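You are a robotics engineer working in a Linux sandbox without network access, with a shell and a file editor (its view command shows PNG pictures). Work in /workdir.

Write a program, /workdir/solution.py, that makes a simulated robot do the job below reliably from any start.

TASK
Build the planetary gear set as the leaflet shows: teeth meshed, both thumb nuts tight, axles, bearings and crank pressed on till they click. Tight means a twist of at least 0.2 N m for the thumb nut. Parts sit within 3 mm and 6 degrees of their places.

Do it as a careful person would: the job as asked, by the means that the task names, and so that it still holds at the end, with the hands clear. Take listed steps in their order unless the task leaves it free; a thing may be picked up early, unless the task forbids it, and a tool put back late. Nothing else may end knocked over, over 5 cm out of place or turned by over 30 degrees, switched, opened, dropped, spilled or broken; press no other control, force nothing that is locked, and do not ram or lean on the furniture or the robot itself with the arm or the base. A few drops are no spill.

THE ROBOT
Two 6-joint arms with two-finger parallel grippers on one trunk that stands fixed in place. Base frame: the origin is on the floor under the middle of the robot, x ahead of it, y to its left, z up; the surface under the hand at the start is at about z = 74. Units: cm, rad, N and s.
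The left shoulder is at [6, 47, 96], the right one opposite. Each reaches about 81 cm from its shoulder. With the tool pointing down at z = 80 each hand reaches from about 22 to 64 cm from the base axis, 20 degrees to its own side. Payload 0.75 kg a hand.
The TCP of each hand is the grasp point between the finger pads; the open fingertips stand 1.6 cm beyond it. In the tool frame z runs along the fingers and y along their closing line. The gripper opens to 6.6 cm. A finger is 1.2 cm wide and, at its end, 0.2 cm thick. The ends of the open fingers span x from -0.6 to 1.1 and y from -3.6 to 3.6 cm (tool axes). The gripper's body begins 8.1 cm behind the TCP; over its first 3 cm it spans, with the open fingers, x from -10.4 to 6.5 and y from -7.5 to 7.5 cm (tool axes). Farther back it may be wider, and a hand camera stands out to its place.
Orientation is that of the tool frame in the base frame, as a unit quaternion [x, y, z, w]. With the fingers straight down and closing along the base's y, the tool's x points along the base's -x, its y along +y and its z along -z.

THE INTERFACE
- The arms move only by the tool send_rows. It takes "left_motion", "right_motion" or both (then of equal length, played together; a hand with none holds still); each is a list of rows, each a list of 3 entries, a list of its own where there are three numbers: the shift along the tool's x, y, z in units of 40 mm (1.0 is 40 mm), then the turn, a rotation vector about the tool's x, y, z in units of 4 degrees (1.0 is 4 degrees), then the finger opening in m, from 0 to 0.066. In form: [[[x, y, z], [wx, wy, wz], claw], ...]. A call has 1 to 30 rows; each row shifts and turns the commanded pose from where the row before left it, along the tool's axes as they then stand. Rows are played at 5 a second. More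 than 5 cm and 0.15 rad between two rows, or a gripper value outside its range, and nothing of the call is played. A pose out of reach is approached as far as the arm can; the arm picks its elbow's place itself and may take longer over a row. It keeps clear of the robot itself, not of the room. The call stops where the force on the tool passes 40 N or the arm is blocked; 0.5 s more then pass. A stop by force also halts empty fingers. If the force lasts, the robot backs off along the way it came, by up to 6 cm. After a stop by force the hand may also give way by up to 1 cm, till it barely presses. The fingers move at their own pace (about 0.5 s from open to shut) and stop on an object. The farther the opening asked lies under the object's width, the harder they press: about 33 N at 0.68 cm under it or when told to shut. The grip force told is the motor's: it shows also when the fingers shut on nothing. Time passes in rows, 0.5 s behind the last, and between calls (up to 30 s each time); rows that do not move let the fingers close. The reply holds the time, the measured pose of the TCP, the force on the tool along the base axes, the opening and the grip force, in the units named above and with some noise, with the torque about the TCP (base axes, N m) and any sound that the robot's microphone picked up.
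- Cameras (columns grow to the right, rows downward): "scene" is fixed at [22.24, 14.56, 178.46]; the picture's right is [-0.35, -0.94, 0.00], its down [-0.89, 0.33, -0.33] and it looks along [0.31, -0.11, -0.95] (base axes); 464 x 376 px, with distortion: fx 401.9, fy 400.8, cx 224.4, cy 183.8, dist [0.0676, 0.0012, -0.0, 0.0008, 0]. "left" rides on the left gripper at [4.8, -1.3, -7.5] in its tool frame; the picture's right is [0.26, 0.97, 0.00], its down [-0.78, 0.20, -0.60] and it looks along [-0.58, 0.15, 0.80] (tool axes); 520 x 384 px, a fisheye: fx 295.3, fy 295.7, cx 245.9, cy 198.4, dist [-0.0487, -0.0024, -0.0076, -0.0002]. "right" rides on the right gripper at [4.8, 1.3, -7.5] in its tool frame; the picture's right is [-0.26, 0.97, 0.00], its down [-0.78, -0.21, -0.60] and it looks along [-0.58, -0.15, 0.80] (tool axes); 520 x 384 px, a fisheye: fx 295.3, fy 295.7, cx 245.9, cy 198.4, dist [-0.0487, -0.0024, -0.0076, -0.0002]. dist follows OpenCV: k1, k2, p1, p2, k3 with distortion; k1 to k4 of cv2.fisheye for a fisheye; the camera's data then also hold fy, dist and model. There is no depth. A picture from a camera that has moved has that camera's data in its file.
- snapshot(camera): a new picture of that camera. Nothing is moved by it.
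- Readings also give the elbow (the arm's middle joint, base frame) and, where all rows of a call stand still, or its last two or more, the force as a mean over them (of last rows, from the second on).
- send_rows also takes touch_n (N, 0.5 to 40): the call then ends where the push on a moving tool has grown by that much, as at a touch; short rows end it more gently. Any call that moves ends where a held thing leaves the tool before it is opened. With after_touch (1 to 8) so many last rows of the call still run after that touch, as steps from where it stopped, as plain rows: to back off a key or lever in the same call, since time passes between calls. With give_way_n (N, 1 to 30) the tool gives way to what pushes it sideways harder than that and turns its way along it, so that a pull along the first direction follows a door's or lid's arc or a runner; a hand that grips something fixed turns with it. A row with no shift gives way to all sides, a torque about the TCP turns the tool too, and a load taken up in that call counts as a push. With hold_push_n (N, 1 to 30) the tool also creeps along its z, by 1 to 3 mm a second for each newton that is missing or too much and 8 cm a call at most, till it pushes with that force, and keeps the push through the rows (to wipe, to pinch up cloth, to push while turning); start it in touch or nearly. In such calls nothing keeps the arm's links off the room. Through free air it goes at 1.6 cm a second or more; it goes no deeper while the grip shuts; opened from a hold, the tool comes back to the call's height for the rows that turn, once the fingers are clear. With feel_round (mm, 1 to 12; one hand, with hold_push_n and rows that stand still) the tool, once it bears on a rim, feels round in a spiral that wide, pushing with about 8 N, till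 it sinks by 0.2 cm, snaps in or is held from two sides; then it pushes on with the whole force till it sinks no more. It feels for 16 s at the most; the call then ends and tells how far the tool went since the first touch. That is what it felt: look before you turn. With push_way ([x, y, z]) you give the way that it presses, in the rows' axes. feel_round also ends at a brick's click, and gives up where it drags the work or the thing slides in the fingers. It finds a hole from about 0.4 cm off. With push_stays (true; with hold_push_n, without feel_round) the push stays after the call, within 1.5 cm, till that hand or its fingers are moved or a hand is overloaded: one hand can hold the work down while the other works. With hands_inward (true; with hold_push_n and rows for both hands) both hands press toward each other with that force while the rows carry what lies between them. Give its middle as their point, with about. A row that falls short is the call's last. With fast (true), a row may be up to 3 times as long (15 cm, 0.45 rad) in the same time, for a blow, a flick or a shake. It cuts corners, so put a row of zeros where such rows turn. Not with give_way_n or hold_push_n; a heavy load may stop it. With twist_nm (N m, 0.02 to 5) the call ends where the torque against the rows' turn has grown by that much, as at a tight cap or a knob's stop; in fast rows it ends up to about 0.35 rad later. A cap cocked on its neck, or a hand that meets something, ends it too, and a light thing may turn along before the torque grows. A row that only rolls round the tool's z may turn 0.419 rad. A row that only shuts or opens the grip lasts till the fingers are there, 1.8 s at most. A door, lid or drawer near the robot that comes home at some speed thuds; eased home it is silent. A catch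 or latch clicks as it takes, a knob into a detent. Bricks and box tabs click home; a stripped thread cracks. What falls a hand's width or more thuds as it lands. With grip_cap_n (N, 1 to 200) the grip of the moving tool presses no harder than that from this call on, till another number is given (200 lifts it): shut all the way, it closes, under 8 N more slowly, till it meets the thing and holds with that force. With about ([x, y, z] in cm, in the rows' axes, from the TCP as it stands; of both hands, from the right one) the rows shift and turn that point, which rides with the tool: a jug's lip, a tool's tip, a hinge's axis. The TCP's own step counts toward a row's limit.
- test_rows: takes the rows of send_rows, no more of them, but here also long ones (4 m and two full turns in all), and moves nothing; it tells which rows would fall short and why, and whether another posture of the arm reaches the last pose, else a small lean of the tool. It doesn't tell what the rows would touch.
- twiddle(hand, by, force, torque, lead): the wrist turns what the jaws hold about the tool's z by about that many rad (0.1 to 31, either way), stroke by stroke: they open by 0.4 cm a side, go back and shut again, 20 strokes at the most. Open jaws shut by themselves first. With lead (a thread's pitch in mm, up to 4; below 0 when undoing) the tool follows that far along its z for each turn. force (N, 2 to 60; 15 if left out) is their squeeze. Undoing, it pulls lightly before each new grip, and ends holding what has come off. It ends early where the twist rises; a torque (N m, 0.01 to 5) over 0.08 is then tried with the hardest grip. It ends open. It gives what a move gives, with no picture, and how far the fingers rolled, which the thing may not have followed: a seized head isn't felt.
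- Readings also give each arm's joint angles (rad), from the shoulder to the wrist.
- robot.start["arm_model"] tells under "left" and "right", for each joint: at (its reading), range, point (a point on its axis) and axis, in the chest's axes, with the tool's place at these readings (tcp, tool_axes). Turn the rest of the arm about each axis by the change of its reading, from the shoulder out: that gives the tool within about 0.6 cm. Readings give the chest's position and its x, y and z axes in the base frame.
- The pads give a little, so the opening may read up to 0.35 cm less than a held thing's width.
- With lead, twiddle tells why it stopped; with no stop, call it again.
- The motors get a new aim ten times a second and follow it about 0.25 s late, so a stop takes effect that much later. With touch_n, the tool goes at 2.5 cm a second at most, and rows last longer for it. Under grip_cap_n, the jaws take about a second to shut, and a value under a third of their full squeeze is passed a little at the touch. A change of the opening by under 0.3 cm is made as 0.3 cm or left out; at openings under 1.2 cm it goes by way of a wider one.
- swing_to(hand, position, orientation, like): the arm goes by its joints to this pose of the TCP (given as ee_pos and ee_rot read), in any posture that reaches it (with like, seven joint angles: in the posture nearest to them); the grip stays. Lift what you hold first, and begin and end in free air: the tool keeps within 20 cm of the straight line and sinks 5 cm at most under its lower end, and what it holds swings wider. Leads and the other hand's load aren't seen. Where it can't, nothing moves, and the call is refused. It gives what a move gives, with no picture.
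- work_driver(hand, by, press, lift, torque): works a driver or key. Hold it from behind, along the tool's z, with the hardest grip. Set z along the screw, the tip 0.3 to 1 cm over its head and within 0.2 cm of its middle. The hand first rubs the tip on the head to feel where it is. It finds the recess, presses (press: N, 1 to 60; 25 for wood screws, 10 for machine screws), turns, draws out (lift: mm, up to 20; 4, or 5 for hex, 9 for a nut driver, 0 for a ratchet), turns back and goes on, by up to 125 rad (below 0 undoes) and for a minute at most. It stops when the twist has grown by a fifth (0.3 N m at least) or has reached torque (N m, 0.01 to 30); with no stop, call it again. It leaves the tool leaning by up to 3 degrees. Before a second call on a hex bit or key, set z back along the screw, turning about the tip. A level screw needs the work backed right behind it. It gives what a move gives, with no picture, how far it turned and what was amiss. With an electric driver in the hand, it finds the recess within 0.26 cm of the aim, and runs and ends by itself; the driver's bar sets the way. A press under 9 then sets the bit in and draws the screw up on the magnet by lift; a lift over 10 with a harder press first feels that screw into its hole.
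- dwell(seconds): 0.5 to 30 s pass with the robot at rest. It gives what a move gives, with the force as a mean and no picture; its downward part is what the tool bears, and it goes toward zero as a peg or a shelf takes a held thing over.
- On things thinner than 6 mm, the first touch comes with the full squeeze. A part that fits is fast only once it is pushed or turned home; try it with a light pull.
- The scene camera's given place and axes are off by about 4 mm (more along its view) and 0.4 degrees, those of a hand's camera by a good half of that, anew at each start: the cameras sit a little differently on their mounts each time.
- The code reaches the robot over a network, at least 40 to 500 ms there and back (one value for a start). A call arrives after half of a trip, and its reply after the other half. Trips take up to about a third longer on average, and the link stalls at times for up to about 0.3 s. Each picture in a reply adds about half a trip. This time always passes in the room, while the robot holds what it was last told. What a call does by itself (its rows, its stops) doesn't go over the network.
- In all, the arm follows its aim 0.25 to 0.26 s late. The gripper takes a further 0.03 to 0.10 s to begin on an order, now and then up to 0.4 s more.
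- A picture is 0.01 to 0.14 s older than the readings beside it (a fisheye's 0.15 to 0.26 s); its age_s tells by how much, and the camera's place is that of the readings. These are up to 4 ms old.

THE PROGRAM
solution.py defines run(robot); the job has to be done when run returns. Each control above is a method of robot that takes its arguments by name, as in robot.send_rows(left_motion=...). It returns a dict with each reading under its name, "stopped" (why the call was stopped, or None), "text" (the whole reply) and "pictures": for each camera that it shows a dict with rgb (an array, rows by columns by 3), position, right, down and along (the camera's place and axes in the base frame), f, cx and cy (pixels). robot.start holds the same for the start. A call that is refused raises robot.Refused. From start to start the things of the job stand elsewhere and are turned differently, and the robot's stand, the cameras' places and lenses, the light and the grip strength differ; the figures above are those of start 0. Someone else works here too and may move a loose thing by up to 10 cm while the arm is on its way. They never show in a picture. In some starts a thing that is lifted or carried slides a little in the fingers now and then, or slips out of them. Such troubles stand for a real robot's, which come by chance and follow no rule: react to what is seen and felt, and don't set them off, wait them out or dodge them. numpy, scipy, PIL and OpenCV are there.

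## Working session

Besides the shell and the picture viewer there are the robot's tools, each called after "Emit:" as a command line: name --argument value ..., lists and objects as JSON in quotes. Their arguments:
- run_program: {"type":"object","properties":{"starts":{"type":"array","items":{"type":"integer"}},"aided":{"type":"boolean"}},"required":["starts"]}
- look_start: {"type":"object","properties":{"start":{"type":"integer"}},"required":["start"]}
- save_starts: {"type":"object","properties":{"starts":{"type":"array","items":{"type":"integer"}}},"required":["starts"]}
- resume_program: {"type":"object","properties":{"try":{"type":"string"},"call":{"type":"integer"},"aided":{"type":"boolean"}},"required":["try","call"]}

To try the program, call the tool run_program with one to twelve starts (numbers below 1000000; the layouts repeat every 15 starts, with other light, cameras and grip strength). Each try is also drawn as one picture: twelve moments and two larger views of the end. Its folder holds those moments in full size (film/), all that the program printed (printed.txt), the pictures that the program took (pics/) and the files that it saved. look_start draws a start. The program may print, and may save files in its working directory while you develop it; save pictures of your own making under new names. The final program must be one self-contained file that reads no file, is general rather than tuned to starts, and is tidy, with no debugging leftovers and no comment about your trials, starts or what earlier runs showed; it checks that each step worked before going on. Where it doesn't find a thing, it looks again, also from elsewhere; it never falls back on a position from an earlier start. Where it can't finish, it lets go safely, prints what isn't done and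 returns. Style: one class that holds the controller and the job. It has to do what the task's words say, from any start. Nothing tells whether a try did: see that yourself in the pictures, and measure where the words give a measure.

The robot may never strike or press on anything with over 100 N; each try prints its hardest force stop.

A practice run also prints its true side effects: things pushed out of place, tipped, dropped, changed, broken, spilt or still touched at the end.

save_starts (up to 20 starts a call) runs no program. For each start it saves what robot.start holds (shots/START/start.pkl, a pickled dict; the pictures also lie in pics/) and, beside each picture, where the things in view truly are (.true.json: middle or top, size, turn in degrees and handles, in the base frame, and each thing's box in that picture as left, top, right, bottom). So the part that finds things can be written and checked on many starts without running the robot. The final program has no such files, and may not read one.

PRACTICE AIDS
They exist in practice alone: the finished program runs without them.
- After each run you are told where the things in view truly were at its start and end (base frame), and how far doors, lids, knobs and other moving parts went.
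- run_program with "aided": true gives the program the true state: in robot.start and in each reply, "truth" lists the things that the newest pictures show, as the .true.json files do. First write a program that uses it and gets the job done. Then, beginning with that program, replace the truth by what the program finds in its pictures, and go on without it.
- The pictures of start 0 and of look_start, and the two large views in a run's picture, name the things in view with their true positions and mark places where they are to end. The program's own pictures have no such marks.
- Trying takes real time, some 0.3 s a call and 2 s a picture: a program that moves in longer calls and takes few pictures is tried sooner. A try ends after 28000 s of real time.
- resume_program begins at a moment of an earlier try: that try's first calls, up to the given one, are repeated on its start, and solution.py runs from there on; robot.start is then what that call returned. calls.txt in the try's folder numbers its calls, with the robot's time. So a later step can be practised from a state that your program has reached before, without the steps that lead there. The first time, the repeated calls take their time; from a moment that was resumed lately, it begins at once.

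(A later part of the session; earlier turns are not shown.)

```bash
cd /workdir && cat src/d_control.py
```

```text
class GearSetBuilder:
    """The controller of both arms and the job."""

    def __init__(self, robot):
        self.robot = robot
        self.reply = robot.start
        self.aim = {hand: self.reading(hand) for hand in SHOULDER}
        self.claw = {hand: OPEN for hand in SHOULDER}
        self.lead = {hand: np.zeros(6) for hand in SHOULDER}
        self.sag = {hand: np.array([0, -0.009, 0, 0, 0, 0]) for hand in SHOULDER}
        self.given_mount = {hand: inverse(self.reading(hand)) @ camera_pose(robot.start["pictures"][hand])
                            for hand in SHOULDER}
        self.mount = dict(self.given_mount)
        self.joint_error = {hand: np.zeros(6) for hand in SHOULDER}
        self.place_error = {hand: np.zeros(3) for hand in SHOULDER}
        self.wood = {}
        self.clicked = False
        self.scene_error = np.zeros(3)
        self.front = None
        self.parts = []
        self.plate = None
        self.working = None
        self.carried = None

    # ------------------------------------------------------------ moving

    def reading(self, hand):
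        """The tool's pose as the motors tell it."""
        return pose(self.reply[hand + "_ee_pos"], Rotation.from_quat(self.reply[hand + "_ee_rot"]).as_matrix())

    def motor_joints(self, hand, reading):
        joints = arm_joints(hand, reading)
        return np.array(self.reply[hand + "_joint angles"])[[0, 1, 3, 4, 5, 6]] if joints is None else joints

    def corrected(self, hand, reading):
        """Where the tool truly is at a reading."""
        joints = self.motor_joints(hand, reading) + self.joint_error[hand]
        return shifted(arm_pose(hand, joints), self.place_error[hand])

    def tool(self, hand):
        return self.corrected(hand, self.reading(hand))

    def tips(self, hand):
        return apply(self.tool(hand), TIPS)

    def opening(self, hand):
        return self.reply[hand + "_gripper_width"]

    def joints_for(self, hand, tool):
        """What the motors read when the tool truly has that pose, or None."""
        joints = arm_joints(hand, shifted(tool, -self.place_error[hand]))
        return None if joints is None else joints - self.joint_error[hand]

    def strain(self, hand, tool):
        return strain_of(self.joints_for(hand, tool))

    def joints(self, hand):
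        return self.motor_joints(hand, self.reading(hand))

    def note(self, hand, reply, aim=None):
        """Takes in a reply; without an aim, the commanded pose is now the measured one."""
        self.reply = reply
        self.clicked |= any(sound in str(reply.get("heard", "")) for sound in ("snap", "click"))
        self.aim[hand] = self.reading(hand) if aim is None else aim
        if aim is None:
            self.lead[hand] = np.clip(-self.sag[hand], -DEAD_BAND, DEAD_BAND)
            self.trace("STOPPED", reply["stopped"])
        if self.carried and self.opening(self.working) < 0.4 * GRIPS[self.carried.kind][1]:
            part, self.carried = self.carried, None
            part.frame, part.lost = self.tool(hand) @ part.held, True
            raise Mishap(f"the {part.kind} slipped out of the fingers")
        return reply

    def play(self, hand, aims, rest=0, **options):
        """Sends the commanded pose through a list of poses, with still rows after them."""
        aims = [step for start, end in zip([self.aim[hand], *aims], aims) for step in bridged(start, end)]
        aims += [aims[-1] if aims else self.aim[hand]] * rest
        for first in range(0, len(aims), 30):
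            rows, last = [], self.aim[hand]
            for aim in aims[first:first + 30]:
                step = inverse(last) @ aim
                rows.append([np.round(step[:3, 3] / 4, 7).tolist(),
                             np.round(np.degrees(turn_vector(step[:3, :3])) / 4, 7).tolist(), self.claw[hand] / 100])
                last = aim
            reply = self.robot.send_rows(**{hand + "_motion": rows}, **options)
            astray = reply["stopped"] or "out of reach" in reply["text"]
            self.note(hand, reply, None if astray else last)
            if astray:
                break
        return self.reply

    def drive(self, hand, path, rest=0, free=True, load=0.0, **options):
        """Takes the joints along a path, commanding each ahead of it by its sag and its friction.

        A move in free air shows the sag anew; load is a further offset at the path's end.
        """
        aims, last = [], self.joints(hand)
        whole = np.abs(np.diff([last, *path], axis=0)).sum(axis=0)
        for count, joints in enumerate(path, 1):
            pull = np.clip((joints - last) / np.minimum(0.002, whole / len(path) + 1e-9), -1, 1)
            behind = np.maximum(0.85 * DEAD_BAND - np.sign(pull) * self.lead[hand], 0)
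            self.lead[hand] = self.lead[hand] + pull * behind
            command = joints + self.sag[hand] + self.lead[hand] + load * count / len(path)
            aims.append(arm_pose(hand, command))
            last = joints
        reply = self.play(hand, aims, rest, **options)
        if free and not reply["stopped"]:
            self.sag[hand] = command - self.lead[hand] - self.joints(hand)
        return reply

    def go(self, hand, goal, pace=3.5, **options):
        """Moves the tool straight to a pose, by pace cm a row at the most."""
        start, now, end = self.tool(hand), self.joints(hand), self.joints_for(hand, goal)
        if end is None or abs(end[3]) > 2 or end[4] < 0.08:
            raise Mishap("a pose is out of reach")
        rows = 1.5 * max(np.linalg.norm(goal[:3, 3] - start[:3, 3]) / pace, np.abs(end - now).max() / 0.11,
                         np.linalg.norm(difference(goal, start)[3:]) / 0.1)
        ways = np.linspace(0, 1, int(np.ceil(max(rows, 1))) + 1)[1:]
        path = []
        for way in ways ** 2 * (3 - 2 * ways):
            between = now + way * (end - now)
            axes = arm_pose(hand, between + self.joint_error[hand])[:3, :3]
            joints = self.joints_for(hand, pose(start[:3, 3] + way * (goal[:3, 3] - start[:3, 3]), axes))
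            path.append(between if joints is None else joints)
        path = np.array(path)
        still = np.abs(path - now).max(axis=0) < 0.003
        path[:, still] = now[still]
        return self.drive(hand, path, **options)

    def jacobian(self, hand, point):
        """How a point of the tool moves (cm per rad) and the tool turns with each joint."""
        joints = self.joints(hand) + self.joint_error[hand]
        here = arm_pose(hand, joints) @ pose(point)
        return np.stack([difference(arm_pose(hand, joints + 1e-5 * unit) @ pose(point), here) / 1e-5
                         for unit in np.eye(6)], axis=1)

    def nudge(self, hand, shift, yaw, point=TIPS, wiggle=0.02):
        """Moves a point of the tool a short way with the fewest joints, rolling to and fro to keep them loose."""
        slopes, step = self.jacobian(hand, point), np.zeros(6)
        step[FINE_JOINTS] = np.linalg.solve(slopes[np.ix_([0, 1, 2, 5], FINE_JOINTS)], np.r_[shift, yaw])
        slight = np.abs(step) * np.linalg.norm(slopes[:3], axis=0) < 0.025
        slight[1] |= abs(shift[2]) < 0.1
        slight[5] = False
        step[slight & (step * self.lead[hand] < 0)] = 0
        path = self.joints(hand) + np.outer([0.3, 0.6, 0.85, 1.0], step)
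        path[:, 5] += wiggle * np.array([1, 0, -1, 0])
        return self.drive(hand, path)

    def push(self, hand, force, point=TIPS, wiggle=0.0):
        """Presses a point of the tool straight down on what it touches; gives the point's height."""
        torque = -force * self.jacobian(hand, point)[2] / 100
        self.lead[hand] = np.clip(torque / 1.5, -1, 1) * 0.85 * DEAD_BAND
        before = self.motor_joints(hand, self.aim[hand])
        command = self.joints(hand) + self.sag[hand] + self.lead[hand] + torque / STIFFNESS
        path = before + np.outer([0.35, 0.7, 1, 1, 1, 1], command - before)
        path[:, 5] += wiggle * np.array([0.5, 1, 0, -1, -0.5, 0])
        self.play(hand, [arm_pose(hand, joints) for joints in path])
        return apply(self.tool(hand), point)[2]

    def roll(self, hand, angle, pace=0.4, **options):
        """Turns the tool about its own axis, by pace rad a row at the most."""
        angles = np.linspace(0, angle, int(abs(angle) / pace) + 2)[1:]
        return self.play(hand, [self.aim[hand] @ upright(0, 0, 0, part) for part in angles], **options)

    def grip(self, hand, opening, **options):
        self.claw[hand] = float(np.clip(opening, 0, OPEN))
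        self.play(hand, [], rest=1, **options)
        return self.opening(hand)

    # ------------------------------------------------------------ looking

    def look(self, camera):
        """A new view; that of a hand knows the tool's pose and leaves out its own fingers."""
        if camera != "scene":
            self.play(camera, [], rest=1)
        picture = self.robot.snapshot(camera=camera)["pictures"][camera]
        if camera == "scene":
            view = make_view(picture, shifted(camera_pose(picture), self.scene_error))
        else:
            reading = camera_pose(picture) @ inverse(self.given_mount[camera])
            tool = self.corrected(camera, reading)
            view = make_view(picture, tool @ self.mount[camera])
            view.update(reading=reading, tool=tool, rim=view["blind"])
            view["blind"] = view["rim"] | paint_fingers(view, self.mount[camera], self.opening(camera))
        if self.wood.get(camera) is None:
            self.wood[camera] = wood_colour(view)
        if self.wood[camera] is not None:
            view["wood"] = self.wood[camera]
        return view

    def outlook(self, hand, place, height, turned=0.0, tilt=0, back=0.0):
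        """The most upright pose within reach, with the fingertips at a height, whose camera faces a place."""
        azimuth = bearing(hand, place) + turned
        tools = [hand_pose(np.r_[place[:2], height] - heading(azimuth) * ((height - place[2]) * np.tan(lean + 0.35) + back),
                           azimuth, lean) for lean in np.radians(np.arange(tilt, 52, 3))]
        return min(tools, key=lambda tool: max(self.strain(hand, tool), 0.8))

    def form_of(self, kind, frame):
        """The shape by which a part is told at a frame; bare steel looks different lying, and over the plate."""
        if kind != "axle":
            return SHAPES[kind]
        over_plate = np.all(np.abs(self.on_plate(frame)[:2, 3]) < PLATE_CORNERS[0])
        return SHAPES["lying " * int(lean_of(frame) > TOPPLED) + "set " * int(over_plate) + kind]

    def hidden(self, view, part):
        """The pixels where other parts may stand before a part."""
        mask = np.zeros_like(view["blind"])
        eye = view["eye"][:3, 3]
        for other in self.parts:
            before = np.linalg.norm(other.frame[:3, 3] - eye) < np.linalg.norm(part.frame[:3, 3] - eye)
            same = other.kind == part.kind and apart(other.frame[:3, 3], part.frame[:3, 3]) < 2.5
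            if (before and not same and not other.lost and other.kind not in ("plate", "rack")
                    and other.frame[2, 3] + SHAPES[other.kind]["height"] > part.frame[2, 3] + 0.2):
                paint(view, SHAPES[other.kind], other.frame, mask)
        return mask

    def spot(self, view, part, slack, search=0, rise=0.1, lean=0.005, share=0.55, least=12):
        """Fits a part to a view, trying every phase of its teeth; tells whether enough of its edges show."""
        pitch = TOOTH_PITCH.get(part.kind, 0)
        doubt = part_doubt(part.frame, slack, rise, lean, 0.1 * slack if part.kind in ("plate", "bridge") else pitch + EXACT)
        blind = self.hidden(view, part)
        form = self.form_of(part.kind, part.frame)
        fits = [fit_part(view, form, part.frame @ upright(0, 0, 0, pitch * k / 4), doubt, search, blind)
                for k in range(4 if pitch else 1)]
        frame, found, count, _ = max(fits, key=lambda fit: fit[1])
        self.trace("spot", part.kind, found, count, 10 * difference(frame, part.frame)[:3], np.degrees(difference(frame, part.frame)[3:]))
        if found > share and count >= least:
            part.frame = frame
        return found > share and count >= least

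    def spot_held(self, view, part):
        """Fits a held part to a view of its hand, both as it was taken and as if it had slid down in the fingers."""
        form, axes = SHAPES.get("held " + part.kind, SHAPES[part.kind]), block_diag(*[view["tool"][:3, :3]] * 2)
        spin = np.r_[np.zeros(3), part.frame[:3, 2]] * (0.1 if part.kind in TOOTH_PITCH else 0.007)
        doubt = axes @ np.diag(np.square([0.07, 0.07, 0.15, 0.02, 0.02, EXACT])) @ axes.T + np.outer(spin, spin)
        fits = [fit_part(view, form, raised(part.frame, -slide), doubt) for slide in (0, 0.25, 0.5)]
        self.trace("held", part.kind, *[word for fit in fits for word in (fit[1], fit[2], 10 * difference(fit[0], part.frame)[:3] @ axes[:3, :3], np.degrees(difference(fit[0], part.frame)[3:] @ axes[:3, :3]))])
        frame, share, count, _ = max(fits, key=lambda fit: fit[1] + 0.15 * (fit is fits[0]))
        if share > 0.55 and count >= 12 and part.kind != "axle":
            part.frame = frame

    def assembly(self):
        """The (shape, frame) pairs that are fast on the plate, and those that lie on it with some play."""
        axles = [part.frame[:3, 3] for part in self.parts if part.built and part.kind == "axle"]
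        holes = [(circle(0.4, *hole[:2], 14), PLATE_TOP, "dark") for hole in AXLES
                 if all(apart(axle, apply(self.plate.frame, hole)) > 1 for axle in axles)]
        fast = [(dict(SHAPES["plate"], marks=holes), self.plate.frame)]
        fast += [(SHAPES["post"], self.plate.frame @ pose(post)) for post in POSTS]
        loose = []
        for part in self.parts:
            if part.built:
                (loose if part.kind in PLAYING else fast).append((SHAPES.get("set " + part.kind, SHAPES[part.kind]), part.frame))
                if part.kind == "sun":
                    fast.append((SHAPES["shaft"], part.frame))
        return fast, loose

    def on_plate(self, frame):
        return inverse(self.plate.frame) @ frame

    def put_plate(self, frame):
        """Notes a new frame of the plate, and with it of all that sits on it."""
        for part in self.parts:
            if part.seated:
                part.frame = frame @ self.on_plate(part.frame)
        self.plate.frame = frame

    def spot_plate(self, view, doubt=PLATE_DOUBT, search=8, least=0.5):
        """Fits the plate and what is fast on it to a view; gives the doubt that is left, or None."""
        blind = np.zeros_like(view["blind"])
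        for part in self.parts:
            if part is not self.plate and part.kind != "rack" and not part.built:
                paint(view, SHAPES[part.kind], part.frame, blind)
        edges = joint_outline(view, *self.assembly(), self.plate.frame)
        frame, share, count, left = fit_edges(view, lambda _: edges, self.plate.frame, doubt, search, blind)
        self.trace("spot", "plate", share, count, 10 * difference(frame, self.plate.frame)[:3], np.degrees(difference(frame, self.plate.frame)[3:]), 10 * np.sqrt(np.diag(left))[:3])
        self.debug = edges, blind, left
        if share < least or count < 25:
            return None
        self.put_plate(frame)
        return left

    def trace_plate(self, view):
        """Finds the plate in a view though it was turned or moved; tells whether it did."""
        last = self.plate.frame
        seen = [upright(*frame[:3, 3], yaw_of(last) + wrap(yaw_of(frame) - yaw_of(last), np.pi))
                for frame, likeness in sightings(view, "plate")[:1] if likeness > 0.2]
        for turned in (0, 0.12, -0.12, 0.24, -0.24, 0.36, -0.36):
            for guess in [last, *seen]:
                self.put_plate(guess @ upright(0, 0, 0, turned))
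                if self.spot_plate(view, np.diag(np.square([1.5, 1.5, 0.15, 0.01, 0.01, 0.1])), 40, 0.62) is not None:
                    return True
        self.put_plate(last)
        return False

    def measure_plate(self, view, doubt=PLATE_DOUBT):
        """Fits the plate to a view; gives the doubt that is left."""
        left = self.spot_plate(view, doubt)
        if left is None:
            left = self.spot_plate(view, 16 * doubt, 30, 0.6)
        self.insist(left is not None, self.plate)
        return left

    def level_plate(self):
        self.put_plate(upright(*self.plate.frame[:2, 3], TABLE, yaw_of(self.plate.frame)))

    # ------------------------------------------------------------ setting up

    def find_fingers(self, hand):
        """Takes the camera's true place on the hand from where it shows the open fingers against the table."""
        points, tangents = finger_outline(hand)
        colours = np.full(len(points), "dark", object)
        for x, y in ((46, 50), (42, 35), (50, 42), (42, 20)):
            self.travel(hand, hand_pose([x, -y * MIRROR[hand], 92], 0))
            view = self.look(hand)
            view.update(eye=self.given_mount[hand], blind=view["rim"])
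            frame, share, _, _ = fit_edges(view, lambda _: (points, tangents, colours), np.eye(4),
                                           np.diag(np.square([0.4] * 3 + [EXACT] * 3)), search=20)
            self.trace("spot", "fingers", share, 10 * frame[:3, 3])
            if share > 0.75:
                self.mount[hand] = inverse(frame) @ self.given_mount[hand]
                return
        raise RuntimeError(f"the {hand} camera doesn't show its own fingers")

    def fit_joints(self, sights):
        """Fits the errors of the joints' readings to sights (hand, reading, plate in the tool frame, weights).

        Gives the misfit that is left, in standard deviations.
        """
        def misses(x):
            errors = dict(zip(SHOULDER, x[3:].reshape(2, 9)))
            out = [error / [.02, .02, .02, .06, .04, .08, .3, .3, .4] for error in errors.values()]
            for hand, reading, seen, weights in sights:
                tool = shifted(arm_pose(hand, self.motor_joints(hand, reading) + errors[hand][:6]), errors[hand][6:])
                out.append(weights @ difference(tool @ seen, upright(x[0], x[1], TABLE, x[2])))
            return np.concatenate(out)

        start = np.r_[self.plate.frame[:2, 3], yaw_of(self.plate.frame), np.zeros(18)]
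        fit = least_squares(misses, start, loss="soft_l1", f_scale=2)
        for hand, error in zip(SHOULDER, fit.x[3:].reshape(2, 9)):
            self.joint_error[hand], self.place_error[hand] = error[:6], error[6:]
        self.plate.frame = upright(fit.x[0], fit.x[1], TABLE, fit.x[2])
        self.trace("joints", np.sqrt(np.mean(fit.fun[18:] ** 2)), 1000 * fit.x[3:9], 10 * fit.x[9:12], 1000 * fit.x[12:18], 10 * fit.x[18:])
        return np.sqrt(np.mean(fit.fun[18:] ** 2))

    def calibrate(self):
        """Learns the arms' errors from views of the plate in various postures; tells whether the views agree."""
        wide = np.diag(np.square([1.5, 1.5, 1.5, 0.08, 0.08, 0.1]))
        play = np.diag(np.square([0.07] * 3 + [0.004] * 3))
        stands = [(92, 0, 0, 0), (88, 0.5, 0, 2), (88, -0.5, 0, 2), (87, 0, 25, -3), (87, 0, 0, 6),
                  (96, 0.25, 10, 0), (96, -0.25, 10, 0), (90, 0, 15, 3)]
        sights = []
        for hand in SHOULDER:
            count = 0
            for stand in stands:
                self.travel(hand, self.outlook(hand, self.plate.frame[:3, 3], *stand))
                view = self.look(hand)
                left = self.spot_plate(view, wide, 20 if count > 1 else 48)
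                if left is not None:
                    weights = np.linalg.inv(np.linalg.cholesky(left + play))
                    sights.append((hand, view["reading"], inverse(view["tool"]) @ self.plate.frame, weights))
                    misfit = self.fit_joints(sights)
                    count += 1
                if count == 5:
                    break
            if count < 3:
                return False
        return misfit < 1.5

    def loose(self, kind):
        return [part for part in self.parts if part.kind == kind and not part.built]

    def others(self, part):
        return [other for other in self.parts if other is not part]

    def sighted(self, view, kind):
        """The frames at which a view shows loose parts of a kind; a hand's view must show their edges too."""
        taken = [part for part in self.parts if (part.kind != kind or part.built) and not part.lost
                 and not (kind == "sun" and part.kind in ("rack", "axle", "bearing"))]
        for frame, likeness in sightings(view, kind, TABLE + (RACK[kind][0][2] if kind in RACK else 0)):
            sure = likeness > 0.45
            if likeness > 0.3 and "tool" in view:
                trial = new_part(kind, frame)
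                sure = self.spot(view, trial, 0.5, 5, share=0.7, least=40)
                frame = upright(*trial.frame[:2, 3], frame[2, 3], yaw_of(trial.frame))
            if sure and room(kind, frame, taken) > -0.6:
                yield frame

    def take_stock(self, view):
        """Brings the places of the loose parts up to date with a view."""
        for kind, count in KIT.items():
            missing = count - sum(part.kind == kind for part in self.parts)
            parts = [part for part in self.loose(kind) if part.lost or ("tool" in view and part is not self.plate)]
            if not (missing or parts) or ("tool" not in view and SHAPES[kind]["radius"] < 1.8):
                continue
            frames = list(self.sighted(view, kind))
            frames.sort(key=lambda frame: min([99] + [apart(frame[:3, 3], part.frame[:3, 3]) for part in self.loose(kind)]))
            for frame in frames:
                near = [part for part in self.loose(kind) if apart(part.frame[:3, 3], frame[:3, 3]) < 2.5]
                if not near and missing:
                    self.parts.append(new_part(kind, frame))
                    missing -= 1
                    continue
                gone = [part for part in parts if part.lost or count == 1]
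                fitting = [part for part in parts if any(part is one for one in near or gone)]
                if fitting:
                    part = min(fitting, key=lambda part: apart(part.frame[:3, 3], frame[:3, 3]))
                    self.trace("stock", kind, 10 * (frame[:2, 3] - part.frame[:2, 3]))
                    part.frame, part.lost = frame, False
                    parts = [other for other in parts if other is not part]
        self.plate = next(iter(self.loose("plate")), None)

    def search(self, hands, done, least=0):
        """Takes stock from one outlook after another, at least so many a hand, till done() holds."""
        for hand in hands:
            for count, (x, y) in enumerate(OUTLOOKS):
                if count >= least and done():
                    break
                self.travel(hand, self.outlook(hand, np.array([x, -y * MIRROR[hand], TABLE]), 95))
                self.take_stock(self.look(hand))
        return done()

    def unseen(self, kinds=KIT):
        return [kind for kind in kinds if len(self.loose(kind)) < KIT[kind]]

    def find_rack(self):
        """Finds the rack with the axles and the bearings round the sun gear that stands in it."""
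        hand, sun = "right", self.loose("sun")[0]
        for aside, turned in ((-3, 0), (0, 0.35), (3, 0), (-3, -0.35)):
            self.travel(hand, self.outlook(hand, sun.frame[:3, 3] + [2, aside, 0], 91, turned))
            view = self.look(hand)
            self.take_stock(view)
            rack = rack_frame(view, sun.frame)
            if rack is not None:
                parts = [new_part(kind, rack @ pose(at)) for kind in ("axle", "bearing") for at in RACK[kind]]
                if all(self.spot(view, part, 0.5, 6) for part in parts if part.kind == "bearing"):
                    self.parts += [new_part("rack", rack), *parts]
                    return
        raise RuntimeError("the axles and the bearings are nowhere to be seen")

    def set_up(self):
        """Finds all parts and learns the errors of the arms and the cameras."""
        scenes = [self.look("scene")]
        for hand in SHOULDER:
            self.find_fingers(hand)
        self.park()
        scenes.append(self.look("scene"))
        for view in scenes:
            self.take_stock(view)
        for _ in range(3):
            if not self.search(SHOULDER, lambda: self.plate is not None):
                raise RuntimeError("the base plate is nowhere to be seen")
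            before = self.plate.frame[:3, 3]
            if self.calibrate():
                break
            self.park()
            self.parts = []
            self.take_stock(self.look("scene"))
        else:
            raise RuntimeError("the hands' cameras don't show the base plate well")
        self.scene_error = self.plate.frame[:3, 3] - before
        for part in self.others(self.plate):
            part.frame = shifted(part.frame, self.scene_error)
        self.front = max(table_front(view) for view in scenes)[1] + self.scene_error[0]
        self.search(["right"], lambda: not self.unseen(SMALL), least=4)
        self.search(["left"], lambda: not self.unseen(["ring", "bridge", "planet"]), least=3)
        if not self.search(SHOULDER, lambda: not self.unseen()):
            raise RuntimeError("not to be seen: " + ", ".join(self.unseen()))
        self.find_rack()
```

```bash
cd /workdir && cat src/e_hand.py src/f_site.py
```

```text
    # ------------------------------------------------------------ planning

    def best_pose(self, hand, part, held, frame, spread, yaws=None, top=SAFE):
        """The tool's pose that has a held part at a frame, turned by the best of the yaws, and its merit.

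        The fingers need room to stand open by the spread, and the hand must be able to come down from the top.
        """
        points = hand_points(hand, min(GRIPS[part.kind][1] + spread, OPEN))
        others = [other for other in self.others(part) if apart(other.frame[:3, 3], frame[:3, 3]) < 22]
        sight = np.linspace(self.mount[hand][:3, 3] - UP, TIPS - 0.5 * UP, 16)
        best = None, -np.inf
        for yaw in yaws_of(part.kind) if yaws is None else yaws:
            tool = frame @ upright(0, 0, 0, yaw) @ inverse(held)
            askew = abs(wrap(np.arctan2(-tool[0, 1], tool[1, 1]) - bearing(hand, tool[:3, 3])))
            tilt = 180 - lean_of(tool)
            cost = 0.5 * askew ** 2 + 0.06 * tilt if askew < 2.0 and tilt < 66 else np.inf
            if 8 - cost > best[1]:
                cost += max(self.strain(hand, tool), self.strain(hand, raised(tool, max(top - apply(tool, TIPS)[2], 0))))
            if 8 - cost > best[1] and spread == TAKING:
                cost += 3 * max(0.5 - clearance(apply(tool, sight), others), 0)
            if 8 - cost > best[1]:
                merit = 10 * min(clearance(apply(tool, points), others), 0.8) - cost
                best = (tool, merit) if merit > best[1] else best
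        return best

    def planned_pose(self, hand, part, *arguments):
        tool = self.best_pose(hand, part, *arguments)[0]
        if tool is None:
            raise Mishap(f"a place of the {part.kind} is out of reach")
        return tool

    def best_hold(self, hand, part, goal):
        """The hold that serves best both to take a part and to have it at a goal, and its merit."""
        middle = (lean_of(part.frame) + lean_of(goal)) / 2
        turning = middle > TOPPLED / 2
        best = None, -np.inf
        for tilt in np.outer(middle + np.arange(-10, 11, 5), [1, -1]).ravel() if turning else range(0, 41, 4):
            for held in holds_of(part.kind, np.radians(tilt), hand == "left"):
                if turning or 8 - 0.06 * tilt > best[1]:
                    merit = self.best_pose(hand, part, held, part.frame, TAKING)[1]
                    merit = min(merit, self.best_pose(hand, part, held, goal, LEAVING)[1]) if merit > best[1] else merit
                    best = (held, merit) if merit > best[1] else best
        return best

    def two_holds(self, hands, part, place, goal):
        """The hold in which one hand puts a part at a place from which the other takes it to a goal, and their merit."""
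        held, merit = self.best_hold(hands[0], part, place)
        origin, part.frame = part.frame, place
        merit = min(merit, self.best_hold(hands[1], part, goal)[1]) if held is not None else merit
        part.frame = origin
        return held, merit

    def passing_place(self, part, goal):
        """A free place on the table where the left hand can put a part and the right hand take it to a goal."""
        places = [upright(x, y) for x in np.arange(self.front + 3, 54, 1.5) for y in np.arange(-8, 14, 1.5)]
        places = [place for place in places if room(part.kind, place, self.others(part)) > 1.5]
        places.sort(key=lambda place: max(apart(place[:3, 3], shoulder) + 3 * MIRROR[hand]
                                          for hand, shoulder in SHOULDER.items()))
        return max([(None, None, 0.0)] + [(place, *self.two_holds(("left", "right"), part, place, goal))
                                          for place in places[:24:3]], key=lambda option: option[2])

    def free_places(self, hand, part, ways=()):
        """Places on the table, the best first, that leave a part room beside the others and the plate's ways."""
        def worth(place):
            gaps = [plate_gap(way, new_part(part.kind, place)) - 1 for way in ways]
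            return min(room(part.kind, place, self.others(part)), 4.5, *gaps) - 0.03 * apart(place[:3, 3], part.frame[:3, 3])

        span = [other.frame[1, 3] for other in self.parts]
        places = [upright(x, y) for x in np.arange(self.front + 3.5, 62) for y in np.arange(min(span) - 2, max(span) + 2)
                  if 36 < apart([x, y], SHOULDER[hand]) < UPRIGHT_REACH - 1]
        return sorted(places, key=worth, reverse=True)

    # ------------------------------------------------------------ handling

    def load(self, hand):
        return self.reply[hand + "_force"][2]

    def within_reach(self, hand, tool):
        """A pose, drawn toward the shoulder and set steeper as far as the arm needs it."""
        for _ in range(60):
            joints = self.joints_for(hand, tool)
            if joints is None or joints[2] < 0.53:
                tool = shifted(tool, -0.3 * heading(bearing(hand, tool[:3, 3])))
            elif joints[4] < 0.2 or abs(joints[3]) > 1.7:
                tool = moved(tool, np.r_[np.zeros(3), 0.04 * np.cross(UP, tool[:3, 2])])
        return tool

    def rise(self, hand, height, pace=3.5):
        """Lifts the fingertips to a height, unless they are there."""
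        for _ in range(2):
            lack = height - self.tips(hand)[2]
            if lack > 0.5:
                self.go(hand, self.within_reach(hand, raised(self.tool(hand), lack)), pace=pace)

    def travel(self, hand, goal, claw=None, height=SAFE):
        """Goes to a pose by way of a safe height, where the fingers take a new opening; the other hand makes way."""
        if self.working != hand:
            self.park()
        self.working, tool, level = hand, self.tool(hand), apply(goal, TIPS)[2]
        far = apart(tool[:3, 3], goal[:3, 3]) > 1.5 or np.linalg.norm(difference(goal, tool)[3:]) > 0.3
        self.rise(hand, height if far else min(height, level))
        self.claw[hand] = self.claw[hand] if claw is None else claw
        if far and height > level + 0.5:
            self.go(hand, self.within_reach(hand, raised(goal, height - level)))
        self.go(hand, goal, pace=2.5)

    def park(self):
        if self.working:
            self.travel(self.working, hand_pose([32, -46 * MIRROR[self.working], 94], 0))
        self.working = None

    def come_down(self, hand, place, point=TIPS, within=0.1):
        """Brings a point of the tool down to a place, in steps that correct its way."""
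        for _ in range(7):
            miss = place - apply(self.tool(hand), point)
            if miss[2] > -within and np.hypot(*miss[:2]) < 0.2:
                break
            self.nudge(hand, np.r_[miss[:2], min(miss[2] * (0.55 if miss[2] < -0.3 else 0.7), 0)], 0, point)
        return place - apply(self.tool(hand), point)

    def rub_in(self, hand, held, mouth, depth, force, wiggle, tries=16):
        """Lowers a held part into a mouth; while it bears on the rim, it is rubbed toward and round the middle."""
        sag, free, rubs = self.sag[hand], self.load(hand), 0
        for _ in range(tries + 10):
            miss = difference(mouth, self.tool(hand) @ held)
            if miss[2] > depth or rubs > tries:
                break
            load = self.load(hand) - free
            side = miss[:2]
            if load > 1.5 and miss[2] > -0.25:
                rubs += 1
                side = side + 0.018 * max(rubs - 4, 0) * heading(1.1 * rubs)[:2]
                side *= np.clip(np.linalg.norm(side), 0.1, 0.2) / (np.linalg.norm(side) + 1e-9)
            down = np.clip((force - load) / 15, 0, 0.25) if miss[2] > -0.45 or load > force else -0.55 * miss[2]
            self.nudge(hand, np.r_[side, -down], np.clip(miss[5], -0.05, 0.05), held[:3, 3], wiggle)
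            miss = -difference(mouth, self.tool(hand) @ held)
            self.trace("rub", 10 * miss[:3] @ rot_z(bearing(hand, mouth[:3, 3])), np.degrees(miss[3:]), self.reply[hand + "_force"])
        self.sag[hand] = sag
        return difference(mouth, self.tool(hand) @ held)[2] > depth

    def slide_down(self, hand, point, height, wiggle):
        """Runs a part that is on its way in down to a height, working it loose where it sticks; gives the rest."""
        line, tries = self.tool(hand), 0
        start = apply(line, point)[2]
        while tries < 5:
            now = apply(self.tool(hand), point)[2]
            if now > height + 0.3 and self.load(hand) < 6.5:
                self.go(hand, raised(line, max(now - 1.2, height + 0.05) - start), pace=0.4, free=False)
            else:
                self.push(hand, 3 + tries, point, wiggle * (1 + 0.5 * tries))
            after = apply(self.tool(hand), point)[2]
            self.trace("slide", 10 * (apply(self.tool(hand), point) - np.r_[apply(line, point)[:2], height]), self.reply[hand + "_force"])
            tries += after > now - 0.05
            if after < height + (0.35 if tries else 0.12):
                break
        return after - height

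    def press_home(self, hand, most, point=TIPS):
        """Presses harder and harder till there is a click, or the force has passed its most."""
        for force in range(8, 70, 6):
            if self.clicked or self.reply["stopped"] or (force > 8 and self.load(hand) > most):
                break
            self.push(hand, force, point)
            self.trace("press", force, apply(self.tool(hand), point)[2], self.reply[hand + "_force"], self.clicked)
        self.push(hand, 0, point)

    def insist(self, there, part):
        if not there:
            part.lost = True
            raise Mishap(f"the {part.kind} isn't where it was")

    def grasp(self, hand, part, held):
        """Looks at a part from above and from near, and grips it; notes how it sits in the fingers."""
        width, standing = GRIPS[part.kind][1], lean_of(part.frame) < 4
        for far in (True, False):
            frame = levelled(part.frame) if standing else part.frame
            tool = self.planned_pose(hand, part, held, frame, TAKING)
            above = max(TABLE + 9 - apply(tool, TIPS)[2], 5) if far else 1.2
            tool = shifted(tool, above * (UP - 0.7 * far * tool[:3, 2] * [1, 1, 0]))
            self.travel(hand, self.within_reach(hand, tool), OPEN if far else min(width + TAKING, OPEN))
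            view = self.look(hand)
            if part.strayed:
                self.insist(self.spot(view, part, 0.3, 8, 0.15, 0.005 if standing else 0.06, 0.4), part)
            else:
                self.insist(self.spot(view, part, 1.0 if far else 0.4, 24 if far else 8), part)
        frame = nearest_turn(part, self.tool(hand) @ held, standing)
        miss = self.come_down(hand, apply(frame @ inverse(held), TIPS))
        self.grip(hand, 0)
        self.trace("gripped", part.kind, 10 * miss, self.opening(hand), 180 - lean_of(held))
        if abs(self.opening(hand) - width + 0.15) > 0.35:
            self.grip(hand, width + TAKING)
            self.insist(False, part)
        part.held = inverse(self.tool(hand)) @ part.frame
        part.held[1, 3] = held[1, 3]
        for axis in (2, 0) if part.kind == "bridge" else (2,):
            along = part.held[:3, axis]
            part.held[:3, :3] = turn(np.cross(along, along * [1, 0, 1])) @ part.held[:3, :3]
        self.carried, part.seated = part, False

    def take(self, hand, part, held):
        if held is None:
            raise RuntimeError(f"the {part.kind} is out of reach")
        self.grasp(hand, part, held)
        self.go(hand, raised(self.tool(hand), 2.5), pace=0.6, free=False)

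    def release(self, hand, part):
        part.frame, self.carried = self.tool(hand) @ part.held, None
        self.grip(hand, GRIPS[part.kind][1] + LEAVING)
        self.go(hand, raised(self.tool(hand), max(SHAPES[part.kind]["height"] - GRIPS[part.kind][0] + 1.2, 2.5)),
                pace=0.8, free=False)

    def set_down(self, hand, part, frame):
        """Puts a held part on the table."""
        tool = self.planned_pose(hand, part, part.held, frame, LEAVING)
        self.travel(hand, raised(tool, 1.0))
        self.come_down(hand, apply(tool, TIPS) + 0.05 * UP)
        self.push(hand, 2.5)
        self.release(hand, part)
        part.frame = resting(part.kind, levelled(part.frame) if lean_of(frame) < 4 else part.frame)

    def draw_nearer(self, hand, part):
        """Hooks the fingertips into the bridge's pocket and draws it toward the shoulder, into the hand's reach."""
        def hook(tips):
            tools = [hand_pose(tips, azimuth, tilt) for tilt in np.radians(np.arange(48, 9, -2))]
            return min(tools, key=lambda tool: 0.05 * (180 - lean_of(tool)) + self.strain(hand, tool))

        start = part.frame[:3, 3]
        azimuth = bearing(hand, start)
        way = max(apart(start, SHOULDER[hand]) - 52, 4)
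        shifts = [-way * heading(azimuth + turned) for turned in (0, -0.25, 0.25, -0.5, 0.5)]
        shift = max(shifts, key=lambda shift: min(2, *(room(part.kind, shifted(part.frame, share * shift),
                                                            self.others(part)) for share in (0.25, 0.5, 0.75, 1))))
        for above, slack, search in ((6.5, 1.0, 24), (2.0, 0.4, 8)):
            tool = shifted(hook(part.frame[:3, 3] + 0.5 * UP), above * UP - 0.5 * (above - 2) * heading(azimuth))
            self.travel(hand, self.within_reach(hand, tool), OPEN)
            self.insist(self.spot(self.look(hand), part, slack, search), part)
        self.grip(hand, 0)
        self.come_down(hand, part.frame[:3, 3] + 0.75 * UP + 0.25 * heading(azimuth))
        self.trace("hook", self.tips(hand) - part.frame[:3, 3], self.reply[hand + "_force"])
        low = np.r_[self.tips(hand)[:2], TABLE + 0.7]
        for share in (0.1, 0.25, 0.5, 0.75, 1.0):
            self.go(hand, hook(low + share * shift), pace=0.8)
            self.trace("draw", self.tips(hand), self.reply[hand + "_force"])
        self.go(hand, raised(self.tool(hand), 3), pace=1)
        part.frame = shifted(part.frame, shift * (1 - 0.5 / way))

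    # ------------------------------------------------------------ bringing the plate within reach

    def plate_state(self):
        return np.r_[self.plate.frame[:2, 3], yaw_of(self.plate.frame)]

    def site_fault(self, states):
        """By how much the plate's seats lie beyond the upright right hand, or its corners over the table's edge."""
        posts, axles = (np.abs(plate_points(states, seats) - complex(*SHOULDER["right"][:2])).max(axis=-1)
                        for seats in (POSTS, AXLES))
        return np.maximum(np.maximum(posts, axles - 1.2) - UPRIGHT_REACH,
                          self.front - plate_points(states, PLATE_CORNERS).real.min(axis=-1))

    def plan_pulls(self, count=5000):
        """Tries series of pulls at the posts; gives the best one's first post and goal, and the ways of its pulls."""
        draw, shoulder = np.random.default_rng(0).uniform, complex(*SHOULDER["right"][:2])
        azimuth = draw(0.45, 0.85, count)
        middle = shoulder + draw(47, 55, count) * np.exp(1j * azimuth)
        axis = POSTS[0, 0] * np.exp(1j * (azimuth + draw(-2.6, -1.0, count)))
        axis *= np.sign((axis * np.exp(-1j * self.plate_state()[2])).real)
        side = np.sign(draw(-1, 1, count))
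        states, cost, ways, plans = np.tile(self.plate_state(), (count, 1)), np.zeros(count), [], []
        gaps = {id(part): np.full(count, 9.0) for part in self.others(self.plate) if part.kind not in RACK}
        for number in range(3):
            post = states[:, 0] + 1j * states[:, 1] + side * POSTS[0, 0] * np.exp(1j * states[:, 2])
            goal = post + (middle + side * axis - post) * np.minimum(draw(0.4, 1.6 + number, count), 1.1)
            first = first if number else (side, goal)
            ways.append(pulled(states, side, goal))
            states, side, far = ways[-1][:, -1], -side, np.abs(post - shoulder)
            cost = cost + 1 + 0.03 * np.abs(goal - post) + 0.1 * np.maximum(far - UPRIGHT_REACH, 0) + 99 * (far > 69)
            cost += 10 * np.maximum(self.front - plate_points(ways[-1], PLATE_CORNERS).real.min(axis=(1, 2)), 0)
            total = cost + 10 * np.maximum(self.site_fault(states) + 0.8, 0)
            for part in self.others(self.plate):
                if id(part) in gaps:
                    gaps[id(part)] = np.minimum(gaps[id(part)], plate_gap(ways[-1], part))
                    lack = np.maximum(CLEAR - gaps[id(part)], 0)
                    total += 2.5 * (lack > 0) if part.kind in SMALL else 3 * lack ** 2
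            best = np.argmin(total)
            plans.append((total[best], int(first[0][best] < 0), first[1][best], [way[best] for way in ways]))
        self.trace("plan", [round(plan[0], 1) for plan in plans])
        return min(plans, key=lambda plan: plan[0])[1:]

    def put_aside(self, part, ways):
        """Moves a small part to a free place off the plate's ways."""
        place = self.free_places("right", part, ways)[0]
        self.fetch(part, place)
        self.set_down("right", part, place)

    def pull(self, plate, index, goal):
        """Draws the plate over the table by one of its posts."""
        hand, post = "right", new_part("post", plate.frame @ pose(POSTS[index]))
        end = upright(goal.real, goal.imag, TABLE, yaw_of(post.frame))
        held = self.best_hold(hand, post, end)[0]
        if held is None:
            raise RuntimeError("the base plate is out of reach")
        tool = self.planned_pose(hand, post, held, post.frame, TAKING)
        self.travel(hand, raised(tool, POST_TOP + 1 - GRIPS["post"][0]), 3.0)
        self.measure_plate(self.look(hand))
        spot = apply(plate.frame, POSTS[index])
        tool = shifted(tool, spot - post.frame[:3, 3])
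        self.go(hand, raised(tool, 1.0), pace=1.5)
        self.come_down(hand, apply(tool, TIPS), within=0.2)
        if abs(self.grip(hand, 0) - GRIPS["post"][1]) < 0.4:
            stages = [shifted(self.tool(hand), share * (end[:3, 3] - spot) * [1, 1, 0]) for share in np.linspace(1, 0, 21)]
            self.go(hand, min(stages, key=lambda tool: self.strain(hand, tool) == np.inf), pace=0.8, free=False, rest=1)
            self.trace("pulled", self.tips(hand) - end[:3, 3], self.reply[hand + "_force"])
            reached = (self.tool(hand) @ held)[:2, 3] @ [1, 1j]
            x, y, yaw = pulled(self.plate_state()[None], 1 - 2 * index, reached)[0, -1]
            self.put_plate(upright(x, y, TABLE, yaw))
            self.push(hand, 0)
        self.grip(hand, 3.0)
        self.go(hand, self.within_reach(hand, raised(self.tool(hand), 6)), pace=1.5)
        self.claw[hand] = OPEN
        self.take_stock(self.find_plate())
        self.trace("plate", self.plate_state() * [1, 1, 57.3], self.site_fault(self.plate_state()))

    def bring_plate_near(self):
        for _ in range(9):
            if self.site_fault(self.plate_state()) < 0:
                return
            index, goal, ways = self.plan_pulls()
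            for part in self.others(self.plate):
                if part.kind in SMALL and plate_gap(ways[0], part) < CLEAR:
                    self.persist(self.put_aside, part, ways)
            self.persist(self.pull, self.plate, index, goal)
        raise RuntimeError("the base plate can't be brought within reach")
```

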